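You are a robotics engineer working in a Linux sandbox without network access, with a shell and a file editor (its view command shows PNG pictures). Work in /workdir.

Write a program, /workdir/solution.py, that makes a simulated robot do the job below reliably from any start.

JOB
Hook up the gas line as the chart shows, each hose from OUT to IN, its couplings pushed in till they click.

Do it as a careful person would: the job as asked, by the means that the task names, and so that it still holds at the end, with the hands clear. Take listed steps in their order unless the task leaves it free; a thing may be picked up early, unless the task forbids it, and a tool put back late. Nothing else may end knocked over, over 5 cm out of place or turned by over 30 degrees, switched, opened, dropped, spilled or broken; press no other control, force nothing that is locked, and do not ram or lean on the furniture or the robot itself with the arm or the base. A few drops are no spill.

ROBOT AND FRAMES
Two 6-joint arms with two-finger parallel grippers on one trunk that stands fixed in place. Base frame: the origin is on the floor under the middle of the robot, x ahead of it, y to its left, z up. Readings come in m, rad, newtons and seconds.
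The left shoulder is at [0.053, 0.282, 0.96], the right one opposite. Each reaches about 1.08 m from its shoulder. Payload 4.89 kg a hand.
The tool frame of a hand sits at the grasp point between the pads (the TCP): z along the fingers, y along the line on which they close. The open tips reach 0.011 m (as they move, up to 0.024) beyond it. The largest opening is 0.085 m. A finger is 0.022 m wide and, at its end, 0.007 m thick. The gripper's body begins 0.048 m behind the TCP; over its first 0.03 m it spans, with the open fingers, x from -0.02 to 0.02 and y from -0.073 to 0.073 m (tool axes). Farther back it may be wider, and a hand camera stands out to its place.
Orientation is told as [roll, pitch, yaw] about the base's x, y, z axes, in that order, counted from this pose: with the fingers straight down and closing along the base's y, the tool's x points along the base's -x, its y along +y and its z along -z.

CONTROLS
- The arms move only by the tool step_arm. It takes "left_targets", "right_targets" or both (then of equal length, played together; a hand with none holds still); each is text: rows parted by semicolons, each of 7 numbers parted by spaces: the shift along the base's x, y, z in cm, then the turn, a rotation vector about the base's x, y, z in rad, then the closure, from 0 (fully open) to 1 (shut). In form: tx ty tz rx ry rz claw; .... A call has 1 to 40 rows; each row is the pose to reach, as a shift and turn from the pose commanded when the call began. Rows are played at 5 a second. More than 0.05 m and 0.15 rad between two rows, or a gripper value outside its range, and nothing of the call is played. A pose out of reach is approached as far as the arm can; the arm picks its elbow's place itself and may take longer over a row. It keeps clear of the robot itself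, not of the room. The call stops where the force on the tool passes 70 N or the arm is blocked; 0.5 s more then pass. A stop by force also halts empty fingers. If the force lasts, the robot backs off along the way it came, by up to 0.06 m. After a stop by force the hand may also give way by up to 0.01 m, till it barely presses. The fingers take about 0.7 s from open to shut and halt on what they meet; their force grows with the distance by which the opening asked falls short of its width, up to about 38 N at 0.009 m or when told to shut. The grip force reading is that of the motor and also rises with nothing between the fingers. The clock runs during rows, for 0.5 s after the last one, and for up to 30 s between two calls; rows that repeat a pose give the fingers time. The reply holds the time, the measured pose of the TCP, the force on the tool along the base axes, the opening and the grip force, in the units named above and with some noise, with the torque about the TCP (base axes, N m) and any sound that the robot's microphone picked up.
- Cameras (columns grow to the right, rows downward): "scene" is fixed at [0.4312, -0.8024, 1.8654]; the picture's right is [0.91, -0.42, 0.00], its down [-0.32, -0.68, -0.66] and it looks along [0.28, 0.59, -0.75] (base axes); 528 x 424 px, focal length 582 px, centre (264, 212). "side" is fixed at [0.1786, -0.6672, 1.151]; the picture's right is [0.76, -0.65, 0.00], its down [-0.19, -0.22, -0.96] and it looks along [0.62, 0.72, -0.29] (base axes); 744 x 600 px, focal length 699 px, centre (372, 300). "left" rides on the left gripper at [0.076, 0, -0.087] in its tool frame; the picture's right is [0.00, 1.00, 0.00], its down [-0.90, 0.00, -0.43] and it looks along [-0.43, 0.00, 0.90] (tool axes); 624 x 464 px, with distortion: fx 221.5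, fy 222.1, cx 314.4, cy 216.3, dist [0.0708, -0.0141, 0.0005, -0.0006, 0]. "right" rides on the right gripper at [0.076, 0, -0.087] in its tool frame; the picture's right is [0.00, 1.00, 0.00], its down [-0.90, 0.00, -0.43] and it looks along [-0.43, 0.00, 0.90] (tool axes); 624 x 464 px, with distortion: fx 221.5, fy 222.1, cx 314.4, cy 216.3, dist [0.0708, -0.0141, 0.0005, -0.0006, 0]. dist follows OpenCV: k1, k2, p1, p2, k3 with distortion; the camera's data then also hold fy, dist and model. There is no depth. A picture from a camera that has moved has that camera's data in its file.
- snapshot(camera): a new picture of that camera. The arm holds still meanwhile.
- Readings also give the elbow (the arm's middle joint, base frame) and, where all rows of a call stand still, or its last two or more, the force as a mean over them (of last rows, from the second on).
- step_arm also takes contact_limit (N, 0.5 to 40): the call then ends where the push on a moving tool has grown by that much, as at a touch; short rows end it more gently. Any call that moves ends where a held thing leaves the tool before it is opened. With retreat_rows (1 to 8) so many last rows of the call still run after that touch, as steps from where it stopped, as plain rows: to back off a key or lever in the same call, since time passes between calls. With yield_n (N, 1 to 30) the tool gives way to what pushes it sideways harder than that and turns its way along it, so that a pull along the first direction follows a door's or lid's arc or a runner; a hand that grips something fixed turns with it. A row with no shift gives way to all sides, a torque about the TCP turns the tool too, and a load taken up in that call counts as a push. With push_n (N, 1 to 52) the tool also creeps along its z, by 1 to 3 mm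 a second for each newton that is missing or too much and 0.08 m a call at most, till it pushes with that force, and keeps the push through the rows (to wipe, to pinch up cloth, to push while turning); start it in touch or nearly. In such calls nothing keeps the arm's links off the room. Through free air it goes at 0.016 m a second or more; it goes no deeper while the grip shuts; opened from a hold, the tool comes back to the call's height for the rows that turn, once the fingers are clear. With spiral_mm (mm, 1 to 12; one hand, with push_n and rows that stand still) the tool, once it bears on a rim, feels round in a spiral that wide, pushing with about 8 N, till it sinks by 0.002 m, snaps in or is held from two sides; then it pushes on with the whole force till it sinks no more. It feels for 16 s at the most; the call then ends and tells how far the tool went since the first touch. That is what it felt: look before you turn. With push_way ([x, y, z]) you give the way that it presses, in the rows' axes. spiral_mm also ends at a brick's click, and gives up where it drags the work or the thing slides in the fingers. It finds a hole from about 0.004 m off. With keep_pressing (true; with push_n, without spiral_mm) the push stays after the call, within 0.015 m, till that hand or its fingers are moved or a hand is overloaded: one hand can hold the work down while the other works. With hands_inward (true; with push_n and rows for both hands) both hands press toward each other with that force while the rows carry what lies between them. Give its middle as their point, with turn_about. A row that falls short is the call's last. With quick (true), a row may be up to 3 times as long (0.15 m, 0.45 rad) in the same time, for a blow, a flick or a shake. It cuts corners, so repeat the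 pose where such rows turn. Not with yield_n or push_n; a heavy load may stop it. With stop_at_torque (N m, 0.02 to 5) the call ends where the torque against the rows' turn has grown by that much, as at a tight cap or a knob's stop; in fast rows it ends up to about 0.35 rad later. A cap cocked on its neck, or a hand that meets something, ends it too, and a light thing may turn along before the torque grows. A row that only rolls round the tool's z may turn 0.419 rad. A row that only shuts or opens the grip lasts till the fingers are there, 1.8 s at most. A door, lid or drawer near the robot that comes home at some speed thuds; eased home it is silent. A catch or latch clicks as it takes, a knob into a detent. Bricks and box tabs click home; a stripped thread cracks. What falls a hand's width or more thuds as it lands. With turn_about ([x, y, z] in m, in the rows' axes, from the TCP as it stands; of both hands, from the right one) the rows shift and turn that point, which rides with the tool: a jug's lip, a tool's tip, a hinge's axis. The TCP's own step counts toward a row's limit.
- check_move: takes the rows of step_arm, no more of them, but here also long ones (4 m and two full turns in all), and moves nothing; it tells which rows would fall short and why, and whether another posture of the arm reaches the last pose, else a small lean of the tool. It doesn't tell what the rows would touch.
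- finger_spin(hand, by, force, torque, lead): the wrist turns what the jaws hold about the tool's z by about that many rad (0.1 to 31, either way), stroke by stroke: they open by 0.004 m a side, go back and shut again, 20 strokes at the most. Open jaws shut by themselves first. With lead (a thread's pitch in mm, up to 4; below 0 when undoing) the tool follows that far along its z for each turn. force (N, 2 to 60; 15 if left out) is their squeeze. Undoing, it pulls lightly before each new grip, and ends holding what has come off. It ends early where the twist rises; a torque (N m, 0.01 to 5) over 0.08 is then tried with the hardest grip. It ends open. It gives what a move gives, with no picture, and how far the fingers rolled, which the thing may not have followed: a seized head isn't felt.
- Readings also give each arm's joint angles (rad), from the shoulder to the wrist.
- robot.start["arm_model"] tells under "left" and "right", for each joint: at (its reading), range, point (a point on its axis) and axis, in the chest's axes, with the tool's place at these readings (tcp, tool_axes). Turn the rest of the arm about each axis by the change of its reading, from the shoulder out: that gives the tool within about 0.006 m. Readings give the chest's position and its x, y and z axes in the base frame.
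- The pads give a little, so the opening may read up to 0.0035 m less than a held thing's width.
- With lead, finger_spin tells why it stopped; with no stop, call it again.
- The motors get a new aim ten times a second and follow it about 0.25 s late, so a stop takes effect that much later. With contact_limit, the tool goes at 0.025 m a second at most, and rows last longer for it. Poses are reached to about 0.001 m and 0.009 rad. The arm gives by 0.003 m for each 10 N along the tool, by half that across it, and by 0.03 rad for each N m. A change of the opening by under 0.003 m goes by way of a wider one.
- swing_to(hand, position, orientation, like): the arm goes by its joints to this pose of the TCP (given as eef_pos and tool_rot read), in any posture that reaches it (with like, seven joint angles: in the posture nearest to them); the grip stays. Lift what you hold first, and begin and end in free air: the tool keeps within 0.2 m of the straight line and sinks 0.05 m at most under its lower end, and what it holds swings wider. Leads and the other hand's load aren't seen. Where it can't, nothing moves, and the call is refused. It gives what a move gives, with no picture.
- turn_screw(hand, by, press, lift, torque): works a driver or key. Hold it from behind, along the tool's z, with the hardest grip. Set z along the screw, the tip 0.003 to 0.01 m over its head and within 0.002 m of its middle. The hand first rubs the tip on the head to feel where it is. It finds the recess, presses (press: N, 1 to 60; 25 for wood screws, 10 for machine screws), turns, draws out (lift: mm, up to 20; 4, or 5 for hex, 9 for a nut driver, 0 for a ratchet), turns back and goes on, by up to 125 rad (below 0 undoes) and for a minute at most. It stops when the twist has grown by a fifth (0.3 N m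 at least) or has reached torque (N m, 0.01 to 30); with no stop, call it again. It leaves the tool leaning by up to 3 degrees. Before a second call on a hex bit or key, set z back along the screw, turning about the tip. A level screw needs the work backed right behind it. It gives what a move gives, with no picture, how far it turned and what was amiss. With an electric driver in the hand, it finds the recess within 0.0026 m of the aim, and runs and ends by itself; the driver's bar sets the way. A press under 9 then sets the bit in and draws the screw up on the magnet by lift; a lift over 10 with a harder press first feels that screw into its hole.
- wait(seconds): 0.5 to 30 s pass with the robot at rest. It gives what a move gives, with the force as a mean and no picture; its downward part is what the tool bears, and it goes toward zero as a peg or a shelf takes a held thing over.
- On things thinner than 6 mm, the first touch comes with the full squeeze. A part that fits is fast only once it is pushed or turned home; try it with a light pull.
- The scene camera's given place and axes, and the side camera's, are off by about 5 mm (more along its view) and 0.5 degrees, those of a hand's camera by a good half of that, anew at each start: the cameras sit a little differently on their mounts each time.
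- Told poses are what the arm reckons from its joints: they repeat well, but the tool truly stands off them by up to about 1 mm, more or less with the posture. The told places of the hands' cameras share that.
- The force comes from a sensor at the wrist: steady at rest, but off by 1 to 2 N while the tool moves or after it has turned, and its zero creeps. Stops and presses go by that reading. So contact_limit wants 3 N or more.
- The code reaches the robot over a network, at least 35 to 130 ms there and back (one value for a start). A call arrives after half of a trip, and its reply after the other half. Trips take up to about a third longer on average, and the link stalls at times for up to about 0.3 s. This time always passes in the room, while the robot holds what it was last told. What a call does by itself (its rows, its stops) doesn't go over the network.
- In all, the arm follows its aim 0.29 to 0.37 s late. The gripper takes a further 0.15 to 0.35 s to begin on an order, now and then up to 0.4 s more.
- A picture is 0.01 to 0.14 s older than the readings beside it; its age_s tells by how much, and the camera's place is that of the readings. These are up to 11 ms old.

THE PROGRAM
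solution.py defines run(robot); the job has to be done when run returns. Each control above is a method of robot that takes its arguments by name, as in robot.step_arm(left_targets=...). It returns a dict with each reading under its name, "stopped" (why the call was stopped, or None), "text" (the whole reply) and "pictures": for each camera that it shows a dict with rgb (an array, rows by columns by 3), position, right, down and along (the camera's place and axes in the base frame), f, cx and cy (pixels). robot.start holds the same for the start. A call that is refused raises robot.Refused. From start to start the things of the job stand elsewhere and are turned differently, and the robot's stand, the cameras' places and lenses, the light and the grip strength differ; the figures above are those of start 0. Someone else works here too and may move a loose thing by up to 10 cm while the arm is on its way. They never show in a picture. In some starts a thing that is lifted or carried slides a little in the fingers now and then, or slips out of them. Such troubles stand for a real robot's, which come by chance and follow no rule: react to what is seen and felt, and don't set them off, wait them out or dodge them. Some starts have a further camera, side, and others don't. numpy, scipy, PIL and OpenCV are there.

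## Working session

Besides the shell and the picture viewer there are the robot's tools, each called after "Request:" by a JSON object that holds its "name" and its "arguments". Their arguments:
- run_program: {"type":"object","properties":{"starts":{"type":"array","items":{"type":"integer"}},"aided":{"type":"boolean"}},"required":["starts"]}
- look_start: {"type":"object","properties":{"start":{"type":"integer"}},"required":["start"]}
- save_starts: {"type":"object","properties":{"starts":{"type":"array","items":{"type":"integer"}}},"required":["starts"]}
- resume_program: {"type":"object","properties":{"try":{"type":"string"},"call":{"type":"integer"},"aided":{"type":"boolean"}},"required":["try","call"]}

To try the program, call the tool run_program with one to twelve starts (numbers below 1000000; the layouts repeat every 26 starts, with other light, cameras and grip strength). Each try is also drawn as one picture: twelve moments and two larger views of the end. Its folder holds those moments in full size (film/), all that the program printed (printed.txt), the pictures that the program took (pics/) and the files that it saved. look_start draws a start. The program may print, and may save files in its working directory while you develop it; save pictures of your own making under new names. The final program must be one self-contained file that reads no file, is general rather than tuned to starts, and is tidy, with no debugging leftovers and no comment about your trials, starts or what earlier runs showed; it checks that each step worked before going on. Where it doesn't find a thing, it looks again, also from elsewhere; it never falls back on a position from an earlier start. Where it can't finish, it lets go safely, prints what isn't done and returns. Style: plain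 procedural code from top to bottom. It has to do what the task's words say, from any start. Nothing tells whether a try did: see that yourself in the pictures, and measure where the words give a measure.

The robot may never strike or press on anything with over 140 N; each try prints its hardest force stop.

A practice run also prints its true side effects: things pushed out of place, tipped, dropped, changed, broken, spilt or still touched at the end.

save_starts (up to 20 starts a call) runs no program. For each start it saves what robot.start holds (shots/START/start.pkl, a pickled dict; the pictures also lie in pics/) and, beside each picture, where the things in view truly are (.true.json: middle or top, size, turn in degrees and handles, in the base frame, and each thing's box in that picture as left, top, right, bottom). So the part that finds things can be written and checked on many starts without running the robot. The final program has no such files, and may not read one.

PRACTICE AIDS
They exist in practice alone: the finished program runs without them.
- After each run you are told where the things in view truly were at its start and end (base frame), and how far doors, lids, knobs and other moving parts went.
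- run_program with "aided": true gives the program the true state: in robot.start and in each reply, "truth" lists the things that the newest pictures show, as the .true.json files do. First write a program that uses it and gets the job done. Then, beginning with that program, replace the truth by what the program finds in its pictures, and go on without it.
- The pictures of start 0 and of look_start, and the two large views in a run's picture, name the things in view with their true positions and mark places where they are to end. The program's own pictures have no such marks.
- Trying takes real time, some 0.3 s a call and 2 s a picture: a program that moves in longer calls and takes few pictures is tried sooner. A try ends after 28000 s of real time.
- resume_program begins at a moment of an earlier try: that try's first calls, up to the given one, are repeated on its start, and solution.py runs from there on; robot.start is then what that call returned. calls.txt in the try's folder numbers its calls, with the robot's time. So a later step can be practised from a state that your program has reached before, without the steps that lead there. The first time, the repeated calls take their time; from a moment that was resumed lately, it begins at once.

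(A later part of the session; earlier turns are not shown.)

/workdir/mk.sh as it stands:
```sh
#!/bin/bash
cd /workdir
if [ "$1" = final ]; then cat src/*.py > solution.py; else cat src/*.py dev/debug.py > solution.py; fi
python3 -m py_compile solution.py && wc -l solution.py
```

```bash
cd /workdir && cat src/30_ports.py src/40_hoses.py; ./mk.sh
```

```text
# ---------------------------------------------------------------- ports, units and the chart

def ring_match(view, points, step):
    """How much each place of a patch looks like a port: a grey ring round a dark bore, on paint."""
    half = round(0.015 / step)
    radius = np.hypot(*np.mgrid[-half:half + 1, -half:half + 1]) * step
    soft = max(step, 0.0015)
    ring = np.clip((RING_RADIUS - radius) / soft + 0.5, 0, 1) * np.clip((radius - BORE_RADIUS) / soft + 0.5, 0, 1)
    grey = sample(view, view["rgb"].min(2), points)
    grey[::2] += 0.03  # a ripple, so that blank patches match nothing
    return np.pad(cv2.matchTemplate(grey, ring.astype(np.float32), cv2.TM_CCOEFF_NORMED), half)


def find_rings(view):
    """Pixels of the row of ports in a view from the front, from left to right."""
    best, best_score = np.zeros((0, 3)), 0.0
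    for distance in 0.2 * 1.06 ** np.arange(22):
        centre = view["place"] + distance * np.array([1.0, 0.0, -0.6])
        points = grid(centre, np.array([0.0, -1.0, 0.0]), UP, 1.6 * distance, 0.55 * distance, 0.002)
        score = ring_match(view, points, 0.002)
        found = peaks(score, 19, 0.63)[:16]
        places, scores = points[tuple(found.T)], score[tuple(found.T)]
        for a, b in itertools.combinations(places, 2):
            line = unit(b - a)
            in_row = np.linalg.norm(np.cross(places - a, line), axis=1) < 0.005
            total = np.sum(scores[in_row] - 0.5)
            if abs(line[2]) < 0.25 and total > best_score:
                best, best_score = places[in_row], total
    return np.stack(project(view, best[np.argsort(-best[:, 1])]), -1)


def refine_ring(view, place, across, reach):
    """The pixel of the port that lies within reach of this place, or None."""
    points = grid(place, across, UP, 0.016 + reach, 0.016 + reach, 0.0005)
    score = ring_match(view, points, 0.0005)
    row, column = np.unravel_index(np.argmax(score), score.shape)
    around = grid(points[row, column], across, UP, 0.014, 0.014, 0.002)
    if score[row, column] < 0.65 or sample(view, view["hidden"], around, 1.0).max() > 0:
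        return None
    return np.array(project(view, points[row, column]))


def row_axes(places):
    """The level directions into the units and along their row, to the right."""
    across = np.linalg.svd(places[:, :2] - places[:, :2].mean(0))[2][0]
    across = np.r_[across, 0.0] * -np.sign(across[1])
    return np.cross(UP, across), across


def adjust(views, sightings, places):
    """Fit the ports and both hand cameras' mounts to the sightings (view, port, pixel)."""
    count = len(places)

    def unpack(x):
        return dict(zip(HANDS, x[:12].reshape(2, 6))), x[12:12 + 3 * count].reshape(-1, 3), x[12 + 3 * count:].reshape(-1, 3)

    def misfit(x):
        mounts, ports, slack = unpack(x)
        seen = [mounted(view, mounts[view["hand"]]) for view in views]
        pixels = [np.stack(project(view, ports + shift), -1) for view, shift in zip(seen, slack)]
        off = ports - ports.mean(0)
        return np.concatenate([np.ravel([pixels[v][k] - pixel for v, k, pixel in sightings]) / 0.35,
                               (x[:12].reshape(2, 6) / [0.003, 0.003, 0.006, 0.005, 0.005, 0.005]).ravel(),
                               slack.ravel() / 0.0004, off[:, 2] / 0.0005, off @ row_axes(ports)[0] / 0.001])

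    start = np.concatenate([np.zeros(12), places.ravel(), np.zeros(3 * len(views))])
    fit = least_squares(misfit, start, loss="soft_l1", f_scale=2.0, x_scale=0.001)
    mounts, ports, _ = unpack(fit.x)
    return mounts, ports, 0.35 * np.sqrt(np.mean(fit.fun[:2 * len(sightings)] ** 2))


def first_ports(views):
    """Rough places of the ports from a pair of front views, or None if these disagree."""
    rings = [find_rings(view) for view in views]
    if len(rings[0]) != len(rings[1]) or len(rings[0]) < 2 or len(rings[0]) % 2:
        return None
    origins = [view["place"] for view in views]
    places = np.array([meet(origins, pair) for pair in zip(*[rays(v, r) for v, r in zip(views, rings)])])
    off = places - places.mean(0)
    if np.abs(off[:, 2]).max() > 0.012 or np.abs(off @ row_axes(places)[0]).max() > 0.015:
        return None
    return places


def calibrate(views, places):
    """Exact ports, camera mounts and the fit's error in pixels; the first two views are the front pair."""
    mounts = {hand: np.zeros(6) for hand in HANDS}
    for used, reach in ((2, 0.010), (len(views), 0.014), (len(views), 0.005)):
        across = row_axes(places)[1]
        sightings = [(v, k, refine_ring(mounted(view, mounts[view["hand"]]), place, across, reach))
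                     for v, view in enumerate(views[:used]) for k, place in enumerate(places)
                     if unit(place - view["place"]) @ np.cross(UP, across) > 0.45]
        sightings = [s for s in sightings if s[2] is not None]
        if len(sightings) < len(places):
            return mounts, places, np.inf
        mounts, places, error = adjust(views[:used], sightings, places)
    return mounts, places, error


def read_units(views, places):
    """The units from left to right: their paint, and which of their ports is labelled IN and which OUT."""
    inward, across = row_axes(places)
    units = []
    for k, place in enumerate(places):
        face = grid(place + 0.006 * UP, across, UP, 0.018, 0.021, 0.001)
        clear = [v for v in views if sample(v, v["hidden"], face, 1.0).max() == 0]
        if not clear:
            return None
        view = max(clear, key=lambda v: (unit(place - v["place"]) @ inward) ** 2 / np.linalg.norm(place - v["place"]))
        patch = sample(view, view["rgb"], face)
        paint = np.median(patch[14:, np.r_[:4, -4:0]].reshape(-1, 3), 0)
        ink = np.linalg.norm(patch[:12] - paint, axis=2).mean(0)
        label = "OUT" if min(ink[3:7].mean(), ink[-7:-3].mean()) > 0.45 * ink[11:-11].mean() else "IN"
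        if k == 0 or np.linalg.norm(place - places[k - 1]) > 0.65 * UNIT_WIDTH:
            units.append({"paint": paint})
        if label in units[-1]:
            return None
        units[-1][label] = k
    return units


def find_tiles(view, units, places):
    """For each unit, the pixel of the tile with its paint on the chart; None if there's no such row."""
    rgb = cv2.GaussianBlur(view["rgb"], (0, 0), 0.6)
    paints = np.array([u["paint"] for u in units])
    tint = (rgb / rgb.sum(2, keepdims=True))[:, :, None] - paints / paints.sum(1, keepdims=True)
    nearest = np.linalg.norm(tint, axis=3).argmin(2)
    paper = cv2.dilate(rgb.min(2), np.ones((31, 31)))
    inked = (rgb.min(2) < 0.62 * paper) & (view["hidden"] == 0)
    over_units = unit(places.mean(0) + 0.13 * UP - view["place"])[2]
    choices = []
    for k in range(len(units)):
        density = cv2.blur(np.float32(inked & (nearest == k)), (13, 13))
        _, _, stats, centres = cv2.connectedComponentsWithStats(np.uint8(density > 0.3))
        choices.append([(c, np.sqrt(area)) for (_, _, w, h, area), c in zip(stats[1:], centres[1:])
                        if area > 120 and 0.5 < w / h < 2 and rays(view, c)[0, 2] > over_units])
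    best, best_flaw = None, 0.5
    for tiles in itertools.product(*choices):
        pixels, sizes = np.array([t[0] for t in tiles]), np.array([t[1] for t in tiles])
        steps = np.diff(pixels[np.argsort(pixels[:, 0])], axis=0)
        flaw = np.abs(steps - steps.mean(0)).max() / np.linalg.norm(steps.mean(0)) + sizes.std() / sizes.mean()
        if flaw < best_flaw:
            best, best_flaw = pixels, flaw
    return best


def read_chart(views, units, places):
    """The links (OUT port, IN port) in the chart's order, and the places of its tiles; None if unclear."""
    pixels = [find_tiles(view, units, places) for view in views]
    if any(p is None for p in pixels):
        return None
    bundles = [rays(view, p) for view, p in zip(views, pixels)]
    orders = [list(np.argsort(-bearing(bundle))) for bundle in bundles]
    chain = [units[k] for k in orders[0]]
    links = [(a.get("OUT"), b.get("IN")) for a, b in zip(chain, chain[1:])]
    if orders[0] != orders[1] or {p for link in links for p in link} != set(range(len(places))):
        return None
    return links, np.array([meet([view["place"] for view in views], pair) for pair in zip(*bundles)])


# ---------------------------------------------------------------- couplings and hoses

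def in_sight(rig, view, points):
    """Which points the view shows, hidden by neither the fingers nor the units."""
    seen, eye = sample(view, view["hidden"], points, 1.0) < 0.5, view["place"]
    for depth in (0.004, UNIT_DEPTH / 2, UNIT_DEPTH):
        share = (depth - eye[0]) / np.maximum(points[..., 0] - eye[0], 1e-6)
        y, z = [eye[i] + share * (points[..., i] - eye[i]) for i in (1, 2)]
        seen &= ~((points[..., 0] > depth) & (y > rig["row"][0]) & (y < rig["row"][1]) & (z < UNIT_HEIGHT))
    return seen


def grip_point(coupling):
    return coupling["tail"] + GRIP_AT * coupling["axis"]


def shows(rig, view, tails, axes):
    return in_sight(rig, view, tails) & in_sight(rig, view, tails + SLEEVE_TO * axes)


def views_of(rig, views, coupling):
    """The views that show this coupling, nearest first."""
    return sorted((view for view in views if shows(rig, view, coupling["tail"], coupling["axis"])),
                  key=lambda view: np.linalg.norm(view["place"] - coupling["tail"]))


def coupling_match(view, tails, axes, gap):
    """How well couplings at these poses fit a view, 0 to 1; edges are probed a gap to either side."""
    flank = unit(np.cross(axes, tails + GRIP_AT * axes - view["place"]))
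    facing = np.cross(axes, flank)

    def probe(name, along, beside=0.0, toward=0.0):
        along, beside, toward = [np.ravel(a)[None, :, None] for a in np.broadcast_arrays(along, beside, toward)]
        return sample(view, view[name],
                      tails[:, None] + along * axes[:, None] + beside * flank[:, None] + toward * facing[:, None])

    def edge(inner, outer):
        covered = probe("amber", *outer)
        return np.mean((1 - covered) * np.tanh((probe("pale", *inner) - probe("pale", *outer)) / 0.2) + 0.25 * covered, 1)

    body = np.linspace(SLEEVE_FROM + 0.004, SLEEVE_TO - 0.004, 5)
    sides = [edge((body, s * (SLEEVE_RADIUS - gap)), (body, s * (SLEEVE_RADIUS + gap))) for s in (1, -1)]
    rim = ([-0.006, -0.0045, 0.0045, 0.006], [0.0053, 0.0066, 0.0066, 0.0053])
    ends = [edge((at - s * gap, *rim), (at + s * gap, *rim)) for at, s in ((SLEEVE_FROM, -1), (SLEEVE_TO, 1))]
    behind = [-0.003, -0.007, -0.011, -0.016]
    beside_tube = np.maximum(*[probe("amber", behind, s * 0.0045).mean(1) for s in (1, -1)])
    tube = probe("amber", behind).mean(1) * (1 - 0.3 * beside_tube)
    cut = probe("amber", -gap, 0, TUBE_RADIUS)[:, 0] - probe("amber", gap, 0, TUBE_RADIUS)[:, 0]
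    terms = np.clip([sides[0], sides[1], 0.5 * (np.maximum(*ends) + np.mean(ends, 0)), tube, cut], 0, 1)
    return (1 - probe("amber", body).mean(1)) * np.prod(0.03 + terms, 0) ** 0.4


def coupling_score(rig, views, tails, axes, gap=0.003):
    """The match in all views that show a pose, nearer ones counting more, less a little for a raised pose."""
    total, weights = np.zeros(len(tails)), np.full(len(tails), 1e-6)
    for view in views:
        seen = shows(rig, view, tails, axes)
        if seen.any():
            weight = 1 / np.sum((tails[seen] - view["place"]) ** 2, 1)
            total[seen] += weight * coupling_match(view, tails[seen], axes[seen], gap)
            weights[seen] += weight
    raised = np.minimum(tails[:, 2] + GRIP_AT * axes[:, 2] - SLEEVE_RADIUS, 0.01) / 0.01 + 2 * np.abs(axes[:, 2])
    return total / weights * (1 - 0.04 * raised)


def fit_coupling(rig, views, guess, spread, gaps=(0.003, 0.003, 0.002, 0.002, 0.0015, 0.0015)):
    """The pose near a guess that fits best; spread is how far its place, bearing and rise are varied at first."""
    views = views_of(rig, views, guess)[:3]
    best = np.r_[grip_point(guess), bearing(guess["axis"]), np.arcsin(guess["axis"][2])]
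    spread = np.array(spread) * ([1] * 5 if len(views) > 1 else [1, 1, 0, 1, 0])
    random = np.random.default_rng(0)
    for gap in gaps:
        poses = best + np.vstack([np.zeros(5), random.normal(size=(300, 5))]) * spread
        if spread[2] > 0:
            poses[1::3, 2], poses[1::3, 4] = SLEEVE_RADIUS, 0.0
            poses[:, 2] = np.maximum(poses[:, 2], SLEEVE_RADIUS + 0.014 * np.abs(np.sin(poses[:, 4])))
        axes = heading(poses[:, 3], poses[:, 4])
        best = poses[np.argmax(coupling_score(rig, views, poses[:, :3] - GRIP_AT * axes, axes, gap))]
        spread *= 0.6
    axis = heading(best[3], best[4])
    tail = best[:3] - GRIP_AT * axis
    return {"tail": tail, "axis": axis, "port": None, "score": coupling_score(rig, views, tail[None], axis[None])[0]}


def amber_volume(rig, views):
    """For cells over the bench, how surely a tube runs through them."""
    corner = np.array([BENCH_FRONT - 0.10, rig["row"][0] - 0.42, TUBE_RADIUS])
    shape = np.int32(np.array([0.68, rig["row"][1] + 0.42 - corner[1], 0.088]) / CELL)
    floor = corner + np.moveaxis(np.indices((*shape[:2], 1)), 0, -1)[:, :, 0] * CELL
    logs, weights = np.zeros((2, shape[2], *shape[:2]), np.float32)
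    for view in views:
        tube = cv2.GaussianBlur(view["amber"], (0, 0), 0.9)
        tube /= np.maximum(cv2.dilate(tube, np.ones((7, 7))), 0.6)
        layers = np.dstack([np.log(0.02 + tube), 1 - view["hidden"]])
        nearness = np.float32(in_sight(rig, view, floor) / np.linalg.norm(floor - view["place"], axis=-1))
        for level in range(shape[2]):
            plane = np.c_[[0, CELL[1], 0], [CELL[0], 0, 0], corner + level * CELL * UP - view["place"]]
            cut = cv2.warpPerspective(layers, view["lens"] @ view["axes"] @ plane, (shape[1], shape[0]),
                                      flags=cv2.INTER_LINEAR | cv2.WARP_INVERSE_MAP)
            weight = nearness * (cut[..., 1] > 0.99)
            logs[level] += weight * cut[..., 0]
            weights[level] += weight
    amber = np.where(weights > 0, np.exp(logs / np.maximum(weights, 1e-6)), UNSEEN)
    return {"corner": corner, "amber": np.moveaxis(amber, 0, 2), "shown": np.moveaxis(weights > 0, 0, 2)}


def amber_at(volume, points):
    index = np.rint((points - volume["corner"]) / CELL).astype(int)
    index[..., 2] = np.maximum(index[..., 2], 0)
    inside = np.all((index >= 0) & (index < volume["amber"].shape), -1)
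    amber = np.where(inside, volume["amber"][tuple(np.moveaxis(index * inside[..., None], -1, 0))], 0.1)
    return np.where(points[..., 0] < BENCH_FRONT, np.maximum(amber, UNSEEN), amber)


def paint_volume(volume, points, levels, change):
    """Change the cells over these points, up to so many levels."""
    index = np.clip(np.rint((points - volume["corner"]) / CELL).astype(int), 0, np.array(volume["amber"].shape) - 1)
    cells = index[..., 0], index[..., 1], slice(levels)
    volume["amber"][cells] = change(volume["amber"][cells])


def seated(rig, port):
    """The coupling that is home in this port."""
    return {"tail": rig["ports"][port] - SLEEVE_TO * INWARD, "axis": INWARD, "port": port, "score": 0.8}


def partner_of(rig, port):
    """The port at the other end of this one's link."""
    return next(sum(link) - port for link in rig["links"] if port in link)


def find_couplings(rig, views, volume, known):
    """Further couplings, where a tube ends in a pale sleeve; only two views together can show a raised one."""
    cells = np.argwhere((volume["amber"] > 0.45) & volume["shown"])
    flat = cells[:, 2] == 1
    raised = np.isin(cells[:, 2], (3, 5, 7, 9, 11))
    guesses = [np.zeros((0, 6))]
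    for yaw, pitch in itertools.product(np.arange(36) * np.pi / 18, (0.0, -0.35, 0.25)):
        axis = heading(yaw, pitch)
        places = volume["corner"] + cells[raised | (flat & (pitch == 0))] * CELL + 0.001 * UP
        places = places[(places[:, 2] + SLEEVE_TO * axis[2] > 0.005) & (amber_at(volume, places + 0.006 * axis) < 0.6)]
        along = amber_at(volume, places[:, None] + np.outer([-0.005, -0.010, 0.006, 0.014, 0.024], axis))
        places = places[along[:, :2].min(1) - along[:, 2:].mean(1) > 0.4]
        guesses.append(np.c_[places + 0.001 * axis, np.tile(axis, (len(places), 1))])
    tails, axes = np.hsplit(np.vstack(guesses), 2)
    sure = (tails[:, 2] < SLEEVE_RADIUS + 0.002) | (sum(np.int32(shows(rig, view, tails, axes)) for view in views) > 1)
    tails, axes = tails[sure], axes[sure]
    scores = coupling_score(rig, views, tails, axes)

    def same_as(coupling, points):
        offsets = points - grip_point(coupling)
        lines = [unit(grip_point(coupling) - view["place"]) for view in views if in_sight(rig, view, coupling["tail"])]
        return np.any([np.linalg.norm(offsets, axis=-1) < 0.014]
                      + [np.linalg.norm(np.cross(offsets, line), axis=-1) < 0.008 for line in lines], 0)

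    for coupling in known:
        scores[same_as(coupling, tails + GRIP_AT * axes)] = 0
    found = []
    for _ in range(2 * len(rig["ports"]) - len(known)):
        if not np.any(scores > 0.15):
            break
        k = np.argmax(scores)
        guess = {"tail": tails[k], "axis": axes[k]}
        fit = fit_coupling(rig, views, guess, [0.002, 0.002, 0.003, 0.1, 0.12])
        for coupling in (guess, fit):
            scores[same_as(coupling, tails + GRIP_AT * axes)] = 0
        if fit["score"] > 0.3 and not any(same_as(other, grip_point(fit)) for other in known + found):
            found.append(fit)
    return found


def trace(volume, end):
    """Follow the tube from a coupling's tail by a beam search; gives whole-length paths and their costs."""
    turns = np.array(list(itertools.product([-0.6, -0.4, -0.23, -0.1, 0, 0.1, 0.23, 0.4, 0.6], [-0.2, 0, 0.2])))
    count = round(TUBE_LENGTH / TRACE_STEP)
    paths, ways = np.tile(end["tail"], (2, 1, 1)), np.tile(-end["axis"], (2, 1))
    costs, bends = np.zeros(2), np.array([1.0, -1.0])
    for k in range(count):
        sideways = unit(np.cross(UP, ways))[:, None]
        new_ways = unit(ways[:, None] + turns[:, :1] * sideways + turns[:, 1:] * np.cross(ways[:, None], sideways))
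        lowest = np.maximum((TUBE_RADIUS - paths[:, -1, 2:]) / TRACE_STEP, -0.6)
        new_ways = heading(bearing(new_ways), np.arcsin(np.clip(new_ways[..., 2], lowest, 0.6)))
        places = paths[:, -1, None] + TRACE_STEP * new_ways
        amber = amber_at(volume, places) * amber_at(volume, (places + paths[:, -1, None]) / 2)
        at_rest = TRACE_STEP / BEND_RADIUS * (abs(k + 0.5 - count / 2) * TRACE_STEP < np.pi / 2 * BEND_RADIUS)
        strain = (turns[:, 0] - at_rest * bends[:, None]) ** 2 + turns[:, 1] ** 2
        total = (costs[:, None] - 0.5 * np.log(amber) + 4.0 * strain + 3.0 * (places[..., 2] - TUBE_RADIUS)).ravel()
        order = np.argsort(total)[:4000]
        parent, child = np.divmod(order, len(turns))
        state = np.c_[places[parent, child] / [0.004, 0.004, 0.006], bearing(new_ways[parent, child]) / 0.25, bends[parent]]
        first = np.sort(np.unique(np.int64(np.rint(state)) @ 1000 ** np.arange(5), return_index=True)[1])[:500]
        parent, child = parent[first], child[first]
        paths = np.concatenate([paths[parent], places[parent, child][:, None]], 1)
        ways, costs, bends = new_ways[parent, child], total[order[first]], bends[parent]
    return paths, costs


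def join(paths, costs, end):
    """The cost and the path of the trace that best arrives at this coupling."""
    miss = paths[:, -1] - end["tail"]
    along = miss @ end["axis"]
    aside = np.linalg.norm((miss - along[:, None] * end["axis"]) * [1, 1, 0.5], axis=1)
    askew = np.linalg.norm(unit(paths[:, -1] - paths[:, -2]) - end["axis"], axis=1)
    total = costs + (along / 0.012) ** 2 + (aside / 0.006) ** 2 + 3 * askew ** 2
    return total.min(), paths[np.argmin(total)]


def pair_up(rig, volume, ends):
    """The hoses that best pair these couplings, each with the margin by which it beats any pairing without it.

    When all couplings are in sight, two that are left over make a hose even if their tube can't be followed.
    """
    traces = [trace(volume, end) for end in ends]
    clear = [end["score"] > CLEAR_SCORE for end in ends]
    finished = {port for link in rig["links"] if set(link) <= rig["latched"] for port in link}
    pairs = {}
    for i, j in itertools.combinations(range(len(ends)), 2):
        (cost, path, a, b), back = sorted([(*join(*traces[a], ends[b]), a, b) for a, b in ((i, j), (j, i))], key=lambda way: way[0])
        cost += min(back[0] - cost, 6.0) / 2
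        ports = {ends[i]["port"], ends[j]["port"]}
        allowed = any(ports == set(link) for link in rig["links"]) or (None in ports and not ports & finished)
        left_over = clear[i] and clear[j] and sum(clear) == len(rig["ports"])
        if allowed and (cost < WORST_TRACE or left_over or ports <= finished):
            doubt = sum(40 * max(0.7 - ends[k]["score"], 0) for k in (i, j))
            pairs[i, j] = {"ends": [ends[a], ends[b]], "path": path, "cost": min(cost, WORST_TRACE) + doubt}
    plans = [()]
    for pair in pairs:
        plans += [plan + (pair,) for plan in plans if len(plan) < len(rig["links"]) and not set(pair) & set(sum(plan, ()))]
    worth = np.array([sum(WORST_TRACE + 10 - pairs[pair]["cost"] for pair in plan) for plan in plans])
    return [dict(pairs[pair], margin=worth.max() - max(w for w, plan in zip(worth, plans) if pair not in plan))
            for pair in plans[np.argmax(worth)]]


def find_hoses(rig, volume, ends):
    """The hoses of these couplings; a path starts at its hose's first end, and the other end may be a guess."""
    for end in (end for end in ends if end["score"] > CLEAR_SCORE):
        under = grid(grip_point(end), end["axis"], np.cross(UP, end["axis"]), 0.022, 0.011, 0.001)
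        paint_volume(volume, under, 2, lambda amber: np.maximum(amber, 0.4))
    hoses = [dict(hose, shown=amber_at(volume, hose["path"]) > 0.45) for hose in pair_up(rig, volume, ends)]
    for hose in (hose for hose in hoses if hose["cost"] < WORST_TRACE):
        for a, b in zip(hose["path"], hose["path"][1:]):
            around = grid((a + b) / 2, unit(b - a), np.cross(UP, unit(b - a)), 0.006, 0.007, 0.001)
            paint_volume(volume, around, None, lambda amber: np.minimum(amber, UNSEEN))
    unpaired = [end for end in ends if not any(end is other for hose in hoses for other in hose["ends"])]
    for end in sorted(unpaired, key=lambda end: (end["port"] is None, -end["score"]))[:len(rig["ports"]) - 2 * len(hoses)]:
        paths, costs = trace(volume, end)
        guess = {"tail": paths[0, -1], "axis": unit(paths[0, -1] - paths[0, -2]), "port": None, "score": 0.0}
        hoses.append({"ends": [end, guess], "path": paths[0], "cost": costs[0], "margin": 0.0,
                      "shown": amber_at(volume, paths[0]) > 0.45})
    return hoses

1271 solution.py
```

Request:
{"name": "run_program", "arguments": {"starts": [1,4,5,7,14,16,24,25,6,9], "aided": true}}

```text
start 1: the program ran to its end; ended at 345 s after 161 calls; force stops 0; side effects: none; picture: runs/014_start1/film.png
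truly, at the start (base frame, m): amber hose middle [0.662, 0.365, 0.729]; hose coupling middle [0.753, 0.451, 0.733], turned -69.0 degrees; hose coupling middle [0.787, 0.361, 0.733], turned -69.0 degrees; amber hose middle [0.784, 0.089, 0.729]; hose coupling middle [0.837, -0.024, 0.733], turned -177.0 degrees; hose coupling middle [0.741, -0.028, 0.733], turned -177.0 degrees; amber hose middle [0.717, -0.34, 0.73]; hose coupling middle [0.824, -0.278, 0.734], turned -82.0 degrees; hose coupling middle [0.838, -0.371, 0.733], turned -83.0 degrees; amber hose middle [0.733, -0.241, 0.731]; hose coupling middle [0.723, -0.114, 0.733], turned -16.0 degrees; hose coupling middle [0.811, -0.148, 0.733], turned -19.0 degrees
truly, at the end (base frame, m): amber hose middle [0.751, 0.176, 0.753]; hose coupling middle [0.857, 0.28, 0.767], turned -90.0 degrees; hose coupling middle [0.857, 0.074, 0.768], turned -90.0 degrees; amber hose middle [0.747, 0.107, 0.747]; hose coupling middle [0.857, 0.189, 0.767], turned -90.0 degrees; hose coupling middle [0.857, 0.026, 0.767], turned -90.0 degrees; amber hose middle [0.745, -0.135, 0.748]; hose coupling middle [0.857, -0.065, 0.768], turned -90.0 degrees; hose coupling middle [0.857, -0.204, 0.767], turned -90.0 degrees; amber hose middle [0.771, -0.007, 0.754]; hose coupling middle [0.857, 0.141, 0.767], turned -89.0 degrees; hose coupling middle [0.857, -0.156, 0.767], turned -91.0 degrees; notebook middle [1.13, 0.52, 0.731], turned -86.0 degrees
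The gas line is hooked up as the chart shows.

start 4: the program ran to its end; ended at 334 s after 158 calls; force stops 0; side effects: none; picture: runs/014_start4/film.png
truly, at the start (base frame, m): amber hose middle [0.749, 0.494, 0.729]; hose coupling middle [0.872, 0.516, 0.733], turned -103.0 degrees; hose coupling middle [0.851, 0.422, 0.733], turned -103.0 degrees; amber hose middle [0.817, 0.251, 0.729]; hose coupling middle [0.822, 0.122, 0.733], turned 155.0 degrees; hose coupling middle [0.735, 0.163, 0.733], turned 155.0 degrees; amber hose middle [0.741, -0.338, 0.729]; hose coupling middle [0.858, -0.295, 0.733], turned -92.0 degrees; hose coupling middle [0.855, -0.39, 0.733], turned -92.0 degrees; amber hose middle [0.653, -0.115, 0.729]; hose coupling middle [0.674, 0.008, 0.733], turned -32.0 degrees; hose coupling middle [0.755, -0.044, 0.733], turned -32.0 degrees
truly, at the end (base frame, m): amber hose middle [0.751, 0.175, 0.754]; hose coupling middle [0.857, 0.28, 0.768], turned -90.0 degrees; hose coupling middle [0.857, 0.074, 0.768], turned -90.0 degrees; amber hose middle [0.748, 0.1, 0.747]; hose coupling middle [0.857, 0.189, 0.767], turned -90.0 degrees; hose coupling middle [0.857, 0.026, 0.767], turned -90.0 degrees; amber hose middle [0.745, -0.133, 0.748]; hose coupling middle [0.857, -0.065, 0.767], turned -90.0 degrees; hose coupling middle [0.857, -0.204, 0.768], turned -90.0 degrees; amber hose middle [0.77, -0.008, 0.754]; hose coupling middle [0.857, 0.14, 0.767], turned -89.0 degrees; hose coupling middle [0.857, -0.156, 0.767], turned -91.0 degrees; notebook middle [1.13, 0.52, 0.731], turned -86.0 degrees
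The gas line is hooked up as the chart shows.

start 5: the program ran to its end; ended at 615 s after 332 calls; force stops 0; side effects: none; picture: runs/014_start5/film.png
truly, at the start (base frame, m): amber hose middle [0.738, 0.302, 0.731]; hose coupling middle [0.818, 0.395, 0.733], turned -64.0 degrees; hose coupling middle [0.864, 0.312, 0.733], turned -65.0 degrees; amber hose middle [0.685, 0.208, 0.731]; hose coupling middle [0.784, 0.133, 0.733], turned -150.0 degrees; hose coupling middle [0.702, 0.083, 0.733], turned -151.0 degrees; amber hose middle [0.828, -0.396, 0.729]; hose coupling middle [0.936, -0.333, 0.733], turned -83.0 degrees; hose coupling middle [0.949, -0.428, 0.733], turned -83.0 degrees; amber hose middle [0.685, -0.12, 0.729]; hose coupling middle [0.633, -0.006, 0.733], turned 2.0 degrees; hose coupling middle [0.729, -0.003, 0.733], turned 2.0 degrees
truly, at the end (base frame, m): amber hose middle [0.693, 0.016, 0.767]; hose coupling middle [0.857, 0.024, 0.768], turned 90.0 degrees; hose coupling middle [0.71, 0.102, 0.739], turned 159.0 degrees; amber hose middle [0.747, 0.06, 0.747]; hose coupling middle [0.857, 0.139, 0.767], turned -89.0 degrees; hose coupling middle [0.857, -0.024, 0.767], turned -90.0 degrees; amber hose middle [0.745, -0.185, 0.748]; hose coupling middle [0.857, -0.115, 0.767], turned -90.0 degrees; hose coupling middle [0.857, -0.254, 0.767], turned -90.0 degrees; amber hose middle [0.771, -0.058, 0.75]; hose coupling middle [0.857, 0.091, 0.767], turned -89.0 degrees; hose coupling middle [0.857, -0.206, 0.767], turned -91.0 degrees
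Not done: the hose from port 1 (OUT) to port 4 (IN), counted from the left.

start 7: the program ran to its end; ended at 363 s after 186 calls; force stops 0; side effects: none; picture: runs/014_start7/film.png
truly, at the start (base frame, m): amber hose middle [0.657, 0.374, 0.731]; hose coupling middle [0.783, 0.416, 0.733], turned -90.0 degrees; hose coupling middle [0.761, 0.314, 0.739], turned -94.0 degrees; amber hose middle [0.715, 0.273, 0.729]; hose coupling middle [0.805, 0.189, 0.733], turned -156.0 degrees; hose coupling middle [0.719, 0.146, 0.733], turned -157.0 degrees; amber hose middle [0.805, -0.318, 0.729]; hose coupling middle [0.93, -0.33, 0.733], turned -118.0 degrees; hose coupling middle [0.885, -0.414, 0.733], turned -118.0 degrees; amber hose middle [0.788, -0.184, 0.729]; hose coupling middle [0.734, -0.092, 0.733], turned 22.0 degrees; hose coupling middle [0.822, -0.056, 0.733], turned 22.0 degrees
truly, at the end (base frame, m): amber hose middle [0.751, 0.177, 0.751]; hose coupling middle [0.857, 0.28, 0.767], turned -90.0 degrees; hose coupling middle [0.857, 0.074, 0.767], turned -90.0 degrees; amber hose middle [0.747, 0.107, 0.747]; hose coupling middle [0.857, 0.189, 0.767], turned -90.0 degrees; hose coupling middle [0.857, 0.026, 0.767], turned -90.0 degrees; amber hose middle [0.745, -0.132, 0.75]; hose coupling middle [0.857, -0.065, 0.767], turned -90.0 degrees; hose coupling middle [0.857, -0.204, 0.768], turned -90.0 degrees; amber hose middle [0.772, -0.002, 0.757]; hose coupling middle [0.857, 0.141, 0.767], turned -89.0 degrees; hose coupling middle [0.857, -0.156, 0.767], turned -91.0 degrees; notebook middle [1.13, 0.52, 0.731], turned -86.0 degrees
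The gas line is hooked up as the chart shows.

start 14: the program ran to its end; ended at 503 s after 250 calls; force stops 0; side effects: none; picture: runs/014_start14/film.png
truly, at the start (base frame, m): amber hose middle [0.886, 0.379, 0.729]; hose coupling middle [0.969, 0.464, 0.733], turned -61.0 degrees; hose coupling middle [1.016, 0.381, 0.733], turned -61.0 degrees; amber hose middle [0.721, 0.236, 0.729]; hose coupling middle [0.771, 0.122, 0.733], turned -179.0 degrees; hose coupling middle [0.675, 0.12, 0.733], turned -179.0 degrees; amber hose middle [0.909, -0.317, 0.729]; hose coupling middle [1.034, -0.317, 0.733], turned -113.0 degrees; hose coupling middle [0.997, -0.406, 0.733], turned -113.0 degrees; amber hose middle [0.729, -0.082, 0.729]; hose coupling middle [0.671, 0.028, 0.733], turned 5.0 degrees; hose coupling middle [0.767, 0.037, 0.733], turned 5.0 degrees
truly, at the end (base frame, m): amber hose middle [0.751, 0.183, 0.752]; hose coupling middle [0.857, 0.28, 0.768], turned -90.0 degrees; amber hose middle [0.747, 0.106, 0.747]; hose coupling middle [0.857, 0.188, 0.767], turned -88.0 degrees; hose coupling middle [0.857, 0.026, 0.767], turned -90.0 degrees; amber hose middle [0.745, -0.135, 0.748]; hose coupling middle [0.857, -0.065, 0.768], turned -90.0 degrees; hose coupling middle [0.857, -0.204, 0.767], turned -90.0 degrees; amber hose middle [0.772, -0.007, 0.751]; hose coupling middle [0.857, 0.141, 0.767], turned -89.0 degrees; hose coupling middle [0.857, -0.156, 0.767], turned -91.0 degrees; notebook middle [1.13, 0.52, 0.731], turned -86.0 degrees
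The gas line is hooked up as the chart shows.

start 16: the program ran to its end; ended at 382 s after 190 calls; force stops 0; side effects: none; picture: runs/014_start16/film.png
truly, at the start (base frame, m): amber hose middle [0.665, 0.433, 0.729]; hose coupling middle [0.79, 0.427, 0.733], turned -116.0 degrees; hose coupling middle [0.749, 0.34, 0.733], turned -116.0 degrees; amber hose middle [0.801, 0.272, 0.729]; hose coupling middle [0.788, 0.143, 0.733], turned 155.0 degrees; hose coupling middle [0.708, 0.198, 0.733], turned 153.0 degrees; amber hose middle [0.818, -0.364, 0.729]; hose coupling middle [0.928, -0.305, 0.733], turned -84.0 degrees; hose coupling middle [0.938, -0.4, 0.733], turned -84.0 degrees; amber hose middle [0.783, -0.182, 0.729]; hose coupling middle [0.736, -0.066, 0.733], turned -1.0 degrees; hose coupling middle [0.832, -0.067, 0.733], turned -1.0 degrees
truly, at the end (base frame, m): amber hose middle [0.751, 0.176, 0.751]; hose coupling middle [0.857, 0.28, 0.767], turned -90.0 degrees; hose coupling middle [0.857, 0.074, 0.767], turned -90.0 degrees; amber hose middle [0.747, 0.108, 0.747]; hose coupling middle [0.857, 0.189, 0.767], turned -90.0 degrees; hose coupling middle [0.857, 0.026, 0.767], turned -90.0 degrees; amber hose middle [0.745, -0.132, 0.75]; hose coupling middle [0.857, -0.065, 0.767], turned -90.0 degrees; hose coupling middle [0.857, -0.204, 0.768], turned -90.0 degrees; amber hose middle [0.77, -0.007, 0.757]; hose coupling middle [0.857, 0.141, 0.767], turned -89.0 degrees; hose coupling middle [0.857, -0.156, 0.767], turned -91.0 degrees; notebook middle [1.13, 0.52, 0.731], turned -86.0 degrees
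The gas line is hooked up as the chart shows.

start 24: the program ran to its end; ended at 385 s after 202 calls; force stops 0; side effects: none; picture: runs/014_start24/film.png
truly, at the start (base frame, m): amber hose middle [0.69, 0.447, 0.729]; hose coupling middle [0.8, 0.507, 0.733], turned -84.0 degrees; hose coupling middle [0.809, 0.411, 0.733], turned -84.0 degrees; amber hose middle [0.738, 0.238, 0.729]; hose coupling middle [0.775, 0.119, 0.733], turned 175.0 degrees; hose coupling middle [0.68, 0.128, 0.733], turned 175.0 degrees; amber hose middle [0.76, -0.361, 0.729]; hose coupling middle [0.869, -0.305, 0.733], turned -86.0 degrees; hose coupling middle [0.88, -0.382, 0.733], turned -78.0 degrees; amber hose middle [0.793, -0.231, 0.729]; hose coupling middle [0.71, -0.136, 0.733], turned 19.0 degrees; hose coupling middle [0.802, -0.107, 0.733], turned 19.0 degrees
truly, at the end (base frame, m): amber hose middle [0.751, 0.177, 0.75]; hose coupling middle [0.857, 0.28, 0.767], turned -90.0 degrees; hose coupling middle [0.857, 0.074, 0.767], turned -90.0 degrees; amber hose middle [0.747, 0.108, 0.747]; hose coupling middle [0.857, 0.189, 0.767], turned -90.0 degrees; hose coupling middle [0.857, 0.026, 0.767], turned -90.0 degrees; amber hose middle [0.745, -0.132, 0.75]; hose coupling middle [0.857, -0.065, 0.767], turned -90.0 degrees; hose coupling middle [0.857, -0.204, 0.767], turned -90.0 degrees; amber hose middle [0.771, -0.007, 0.757]; hose coupling middle [0.857, 0.141, 0.767], turned -90.0 degrees; hose coupling middle [0.857, -0.156, 0.767], turned -91.0 degrees; notebook middle [1.13, 0.52, 0.731], turned -86.0 degrees
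The gas line is hooked up as the chart shows.

start 25: the program ran to its end; ended at 341 s after 159 calls; force stops 0; side effects: none; picture: runs/014_start25/film.png
truly, at the start (base frame, m): amber hose middle [0.766, 0.455, 0.729]; hose coupling middle [0.891, 0.457, 0.733], turned -112.0 degrees; hose coupling middle [0.856, 0.368, 0.733], turned -112.0 degrees; amber hose middle [0.792, 0.314, 0.729]; hose coupling middle [0.833, 0.191, 0.733], turned 170.0 degrees; hose coupling middle [0.739, 0.208, 0.733], turned 170.0 degrees; amber hose middle [0.675, -0.314, 0.729]; hose coupling middle [0.799, -0.303, 0.733], turned -108.0 degrees; hose coupling middle [0.77, -0.394, 0.733], turned -108.0 degrees; amber hose middle [0.796, -0.071, 0.729]; hose coupling middle [0.747, 0.044, 0.733], turned 1.0 degrees; hose coupling middle [0.843, 0.045, 0.733], turned 1.0 degrees
truly, at the end (base frame, m): amber hose middle [0.751, 0.176, 0.752]; hose coupling middle [0.857, 0.28, 0.767], turned -90.0 degrees; hose coupling middle [0.857, 0.074, 0.767], turned -90.0 degrees; amber hose middle [0.748, 0.098, 0.747]; hose coupling middle [0.857, 0.189, 0.767], turned -90.0 degrees; hose coupling middle [0.857, 0.026, 0.767], turned -90.0 degrees; amber hose middle [0.745, -0.134, 0.748]; hose coupling middle [0.857, -0.065, 0.767], turned -90.0 degrees; hose coupling middle [0.857, -0.204, 0.768], turned -90.0 degrees; amber hose middle [0.771, -0.007, 0.751]; hose coupling middle [0.857, 0.141, 0.767], turned -89.0 degrees; hose coupling middle [0.857, -0.156, 0.767], turned -91.0 degrees; notebook middle [1.13, 0.52, 0.731], turned -86.0 degrees
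The gas line is hooked up as the chart shows.

start 6: the program ran to its end; ended at 365 s after 174 calls; force stops 0; side effects: none; picture: runs/014_start6/film.png
truly, at the start (base frame, m): amber hose middle [0.716, 0.442, 0.729]; hose coupling middle [0.839, 0.466, 0.733], turned -102.0 degrees; hose coupling middle [0.819, 0.372, 0.733], turned -102.0 degrees; amber hose middle [0.716, 0.223, 0.729]; hose coupling middle [0.756, 0.104, 0.733], turned 176.0 degrees; hose coupling middle [0.66, 0.11, 0.733], turned 176.0 degrees; amber hose middle [0.719, -0.286, 0.729]; hose coupling middle [0.841, -0.312, 0.733], turned -125.0 degrees; hose coupling middle [0.787, -0.391, 0.733], turned -125.0 degrees; amber hose middle [0.706, -0.131, 0.729]; hose coupling middle [0.664, -0.013, 0.733], turned -3.0 degrees; hose coupling middle [0.76, -0.018, 0.733], turned -3.0 degrees
truly, at the end (base frame, m): amber hose middle [0.751, 0.176, 0.754]; hose coupling middle [0.857, 0.28, 0.768], turned -90.0 degrees; hose coupling middle [0.857, 0.074, 0.768], turned -90.0 degrees; amber hose middle [0.747, 0.107, 0.747]; hose coupling middle [0.857, 0.189, 0.767], turned -89.0 degrees; hose coupling middle [0.857, 0.026, 0.767], turned -90.0 degrees; amber hose middle [0.745, -0.133, 0.748]; hose coupling middle [0.857, -0.065, 0.767], turned -90.0 degrees; hose coupling middle [0.857, -0.204, 0.768], turned -90.0 degrees; amber hose middle [0.771, -0.007, 0.754]; hose coupling middle [0.857, 0.141, 0.767], turned -89.0 degrees; hose coupling middle [0.857, -0.156, 0.767], turned -91.0 degrees; notebook middle [1.13, 0.52, 0.731], turned -86.0 degrees
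The gas line is hooked up as the chart shows.

start 9: the program ran to its end; ended at 381 s after 178 calls; force stops 0; side effects: none; picture: runs/014_start9/film.png
truly, at the start (base frame, m): amber hose middle [0.829, 0.438, 0.729]; hose coupling middle [0.943, 0.488, 0.733], turned -89.0 degrees; hose coupling middle [0.945, 0.392, 0.733], turned -89.0 degrees; amber hose middle [0.764, 0.168, 0.729]; hose coupling middle [0.834, 0.064, 0.733], turned -169.0 degrees; hose coupling middle [0.74, 0.045, 0.733], turned -169.0 degrees; amber hose middle [0.678, -0.355, 0.729]; hose coupling middle [0.773, -0.273, 0.733], turned -72.0 degrees; hose coupling middle [0.803, -0.364, 0.733], turned -72.0 degrees; amber hose middle [0.698, -0.15, 0.729]; hose coupling middle [0.7, -0.024, 0.733], turned -24.0 degrees; hose coupling middle [0.788, -0.063, 0.733], turned -24.0 degrees
truly, at the end (base frame, m): amber hose middle [0.751, 0.175, 0.753]; hose coupling middle [0.857, 0.28, 0.767], turned -90.0 degrees; hose coupling middle [0.857, 0.074, 0.768], turned -90.0 degrees; amber hose middle [0.747, 0.106, 0.747]; hose coupling middle [0.857, 0.189, 0.767], turned -89.0 degrees; hose coupling middle [0.857, 0.026, 0.767], turned -90.0 degrees; amber hose middle [0.745, -0.132, 0.748]; hose coupling middle [0.857, -0.065, 0.767], turned -90.0 degrees; hose coupling middle [0.857, -0.204, 0.767], turned -90.0 degrees; amber hose middle [0.771, -0.007, 0.754]; hose coupling middle [0.857, 0.141, 0.767], turned -89.0 degrees; hose coupling middle [0.857, -0.156, 0.767], turned -91.0 degrees; notebook middle [1.13, 0.52, 0.731], turned -86.0 degrees
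The gas line is hooked up as the chart shows.
```

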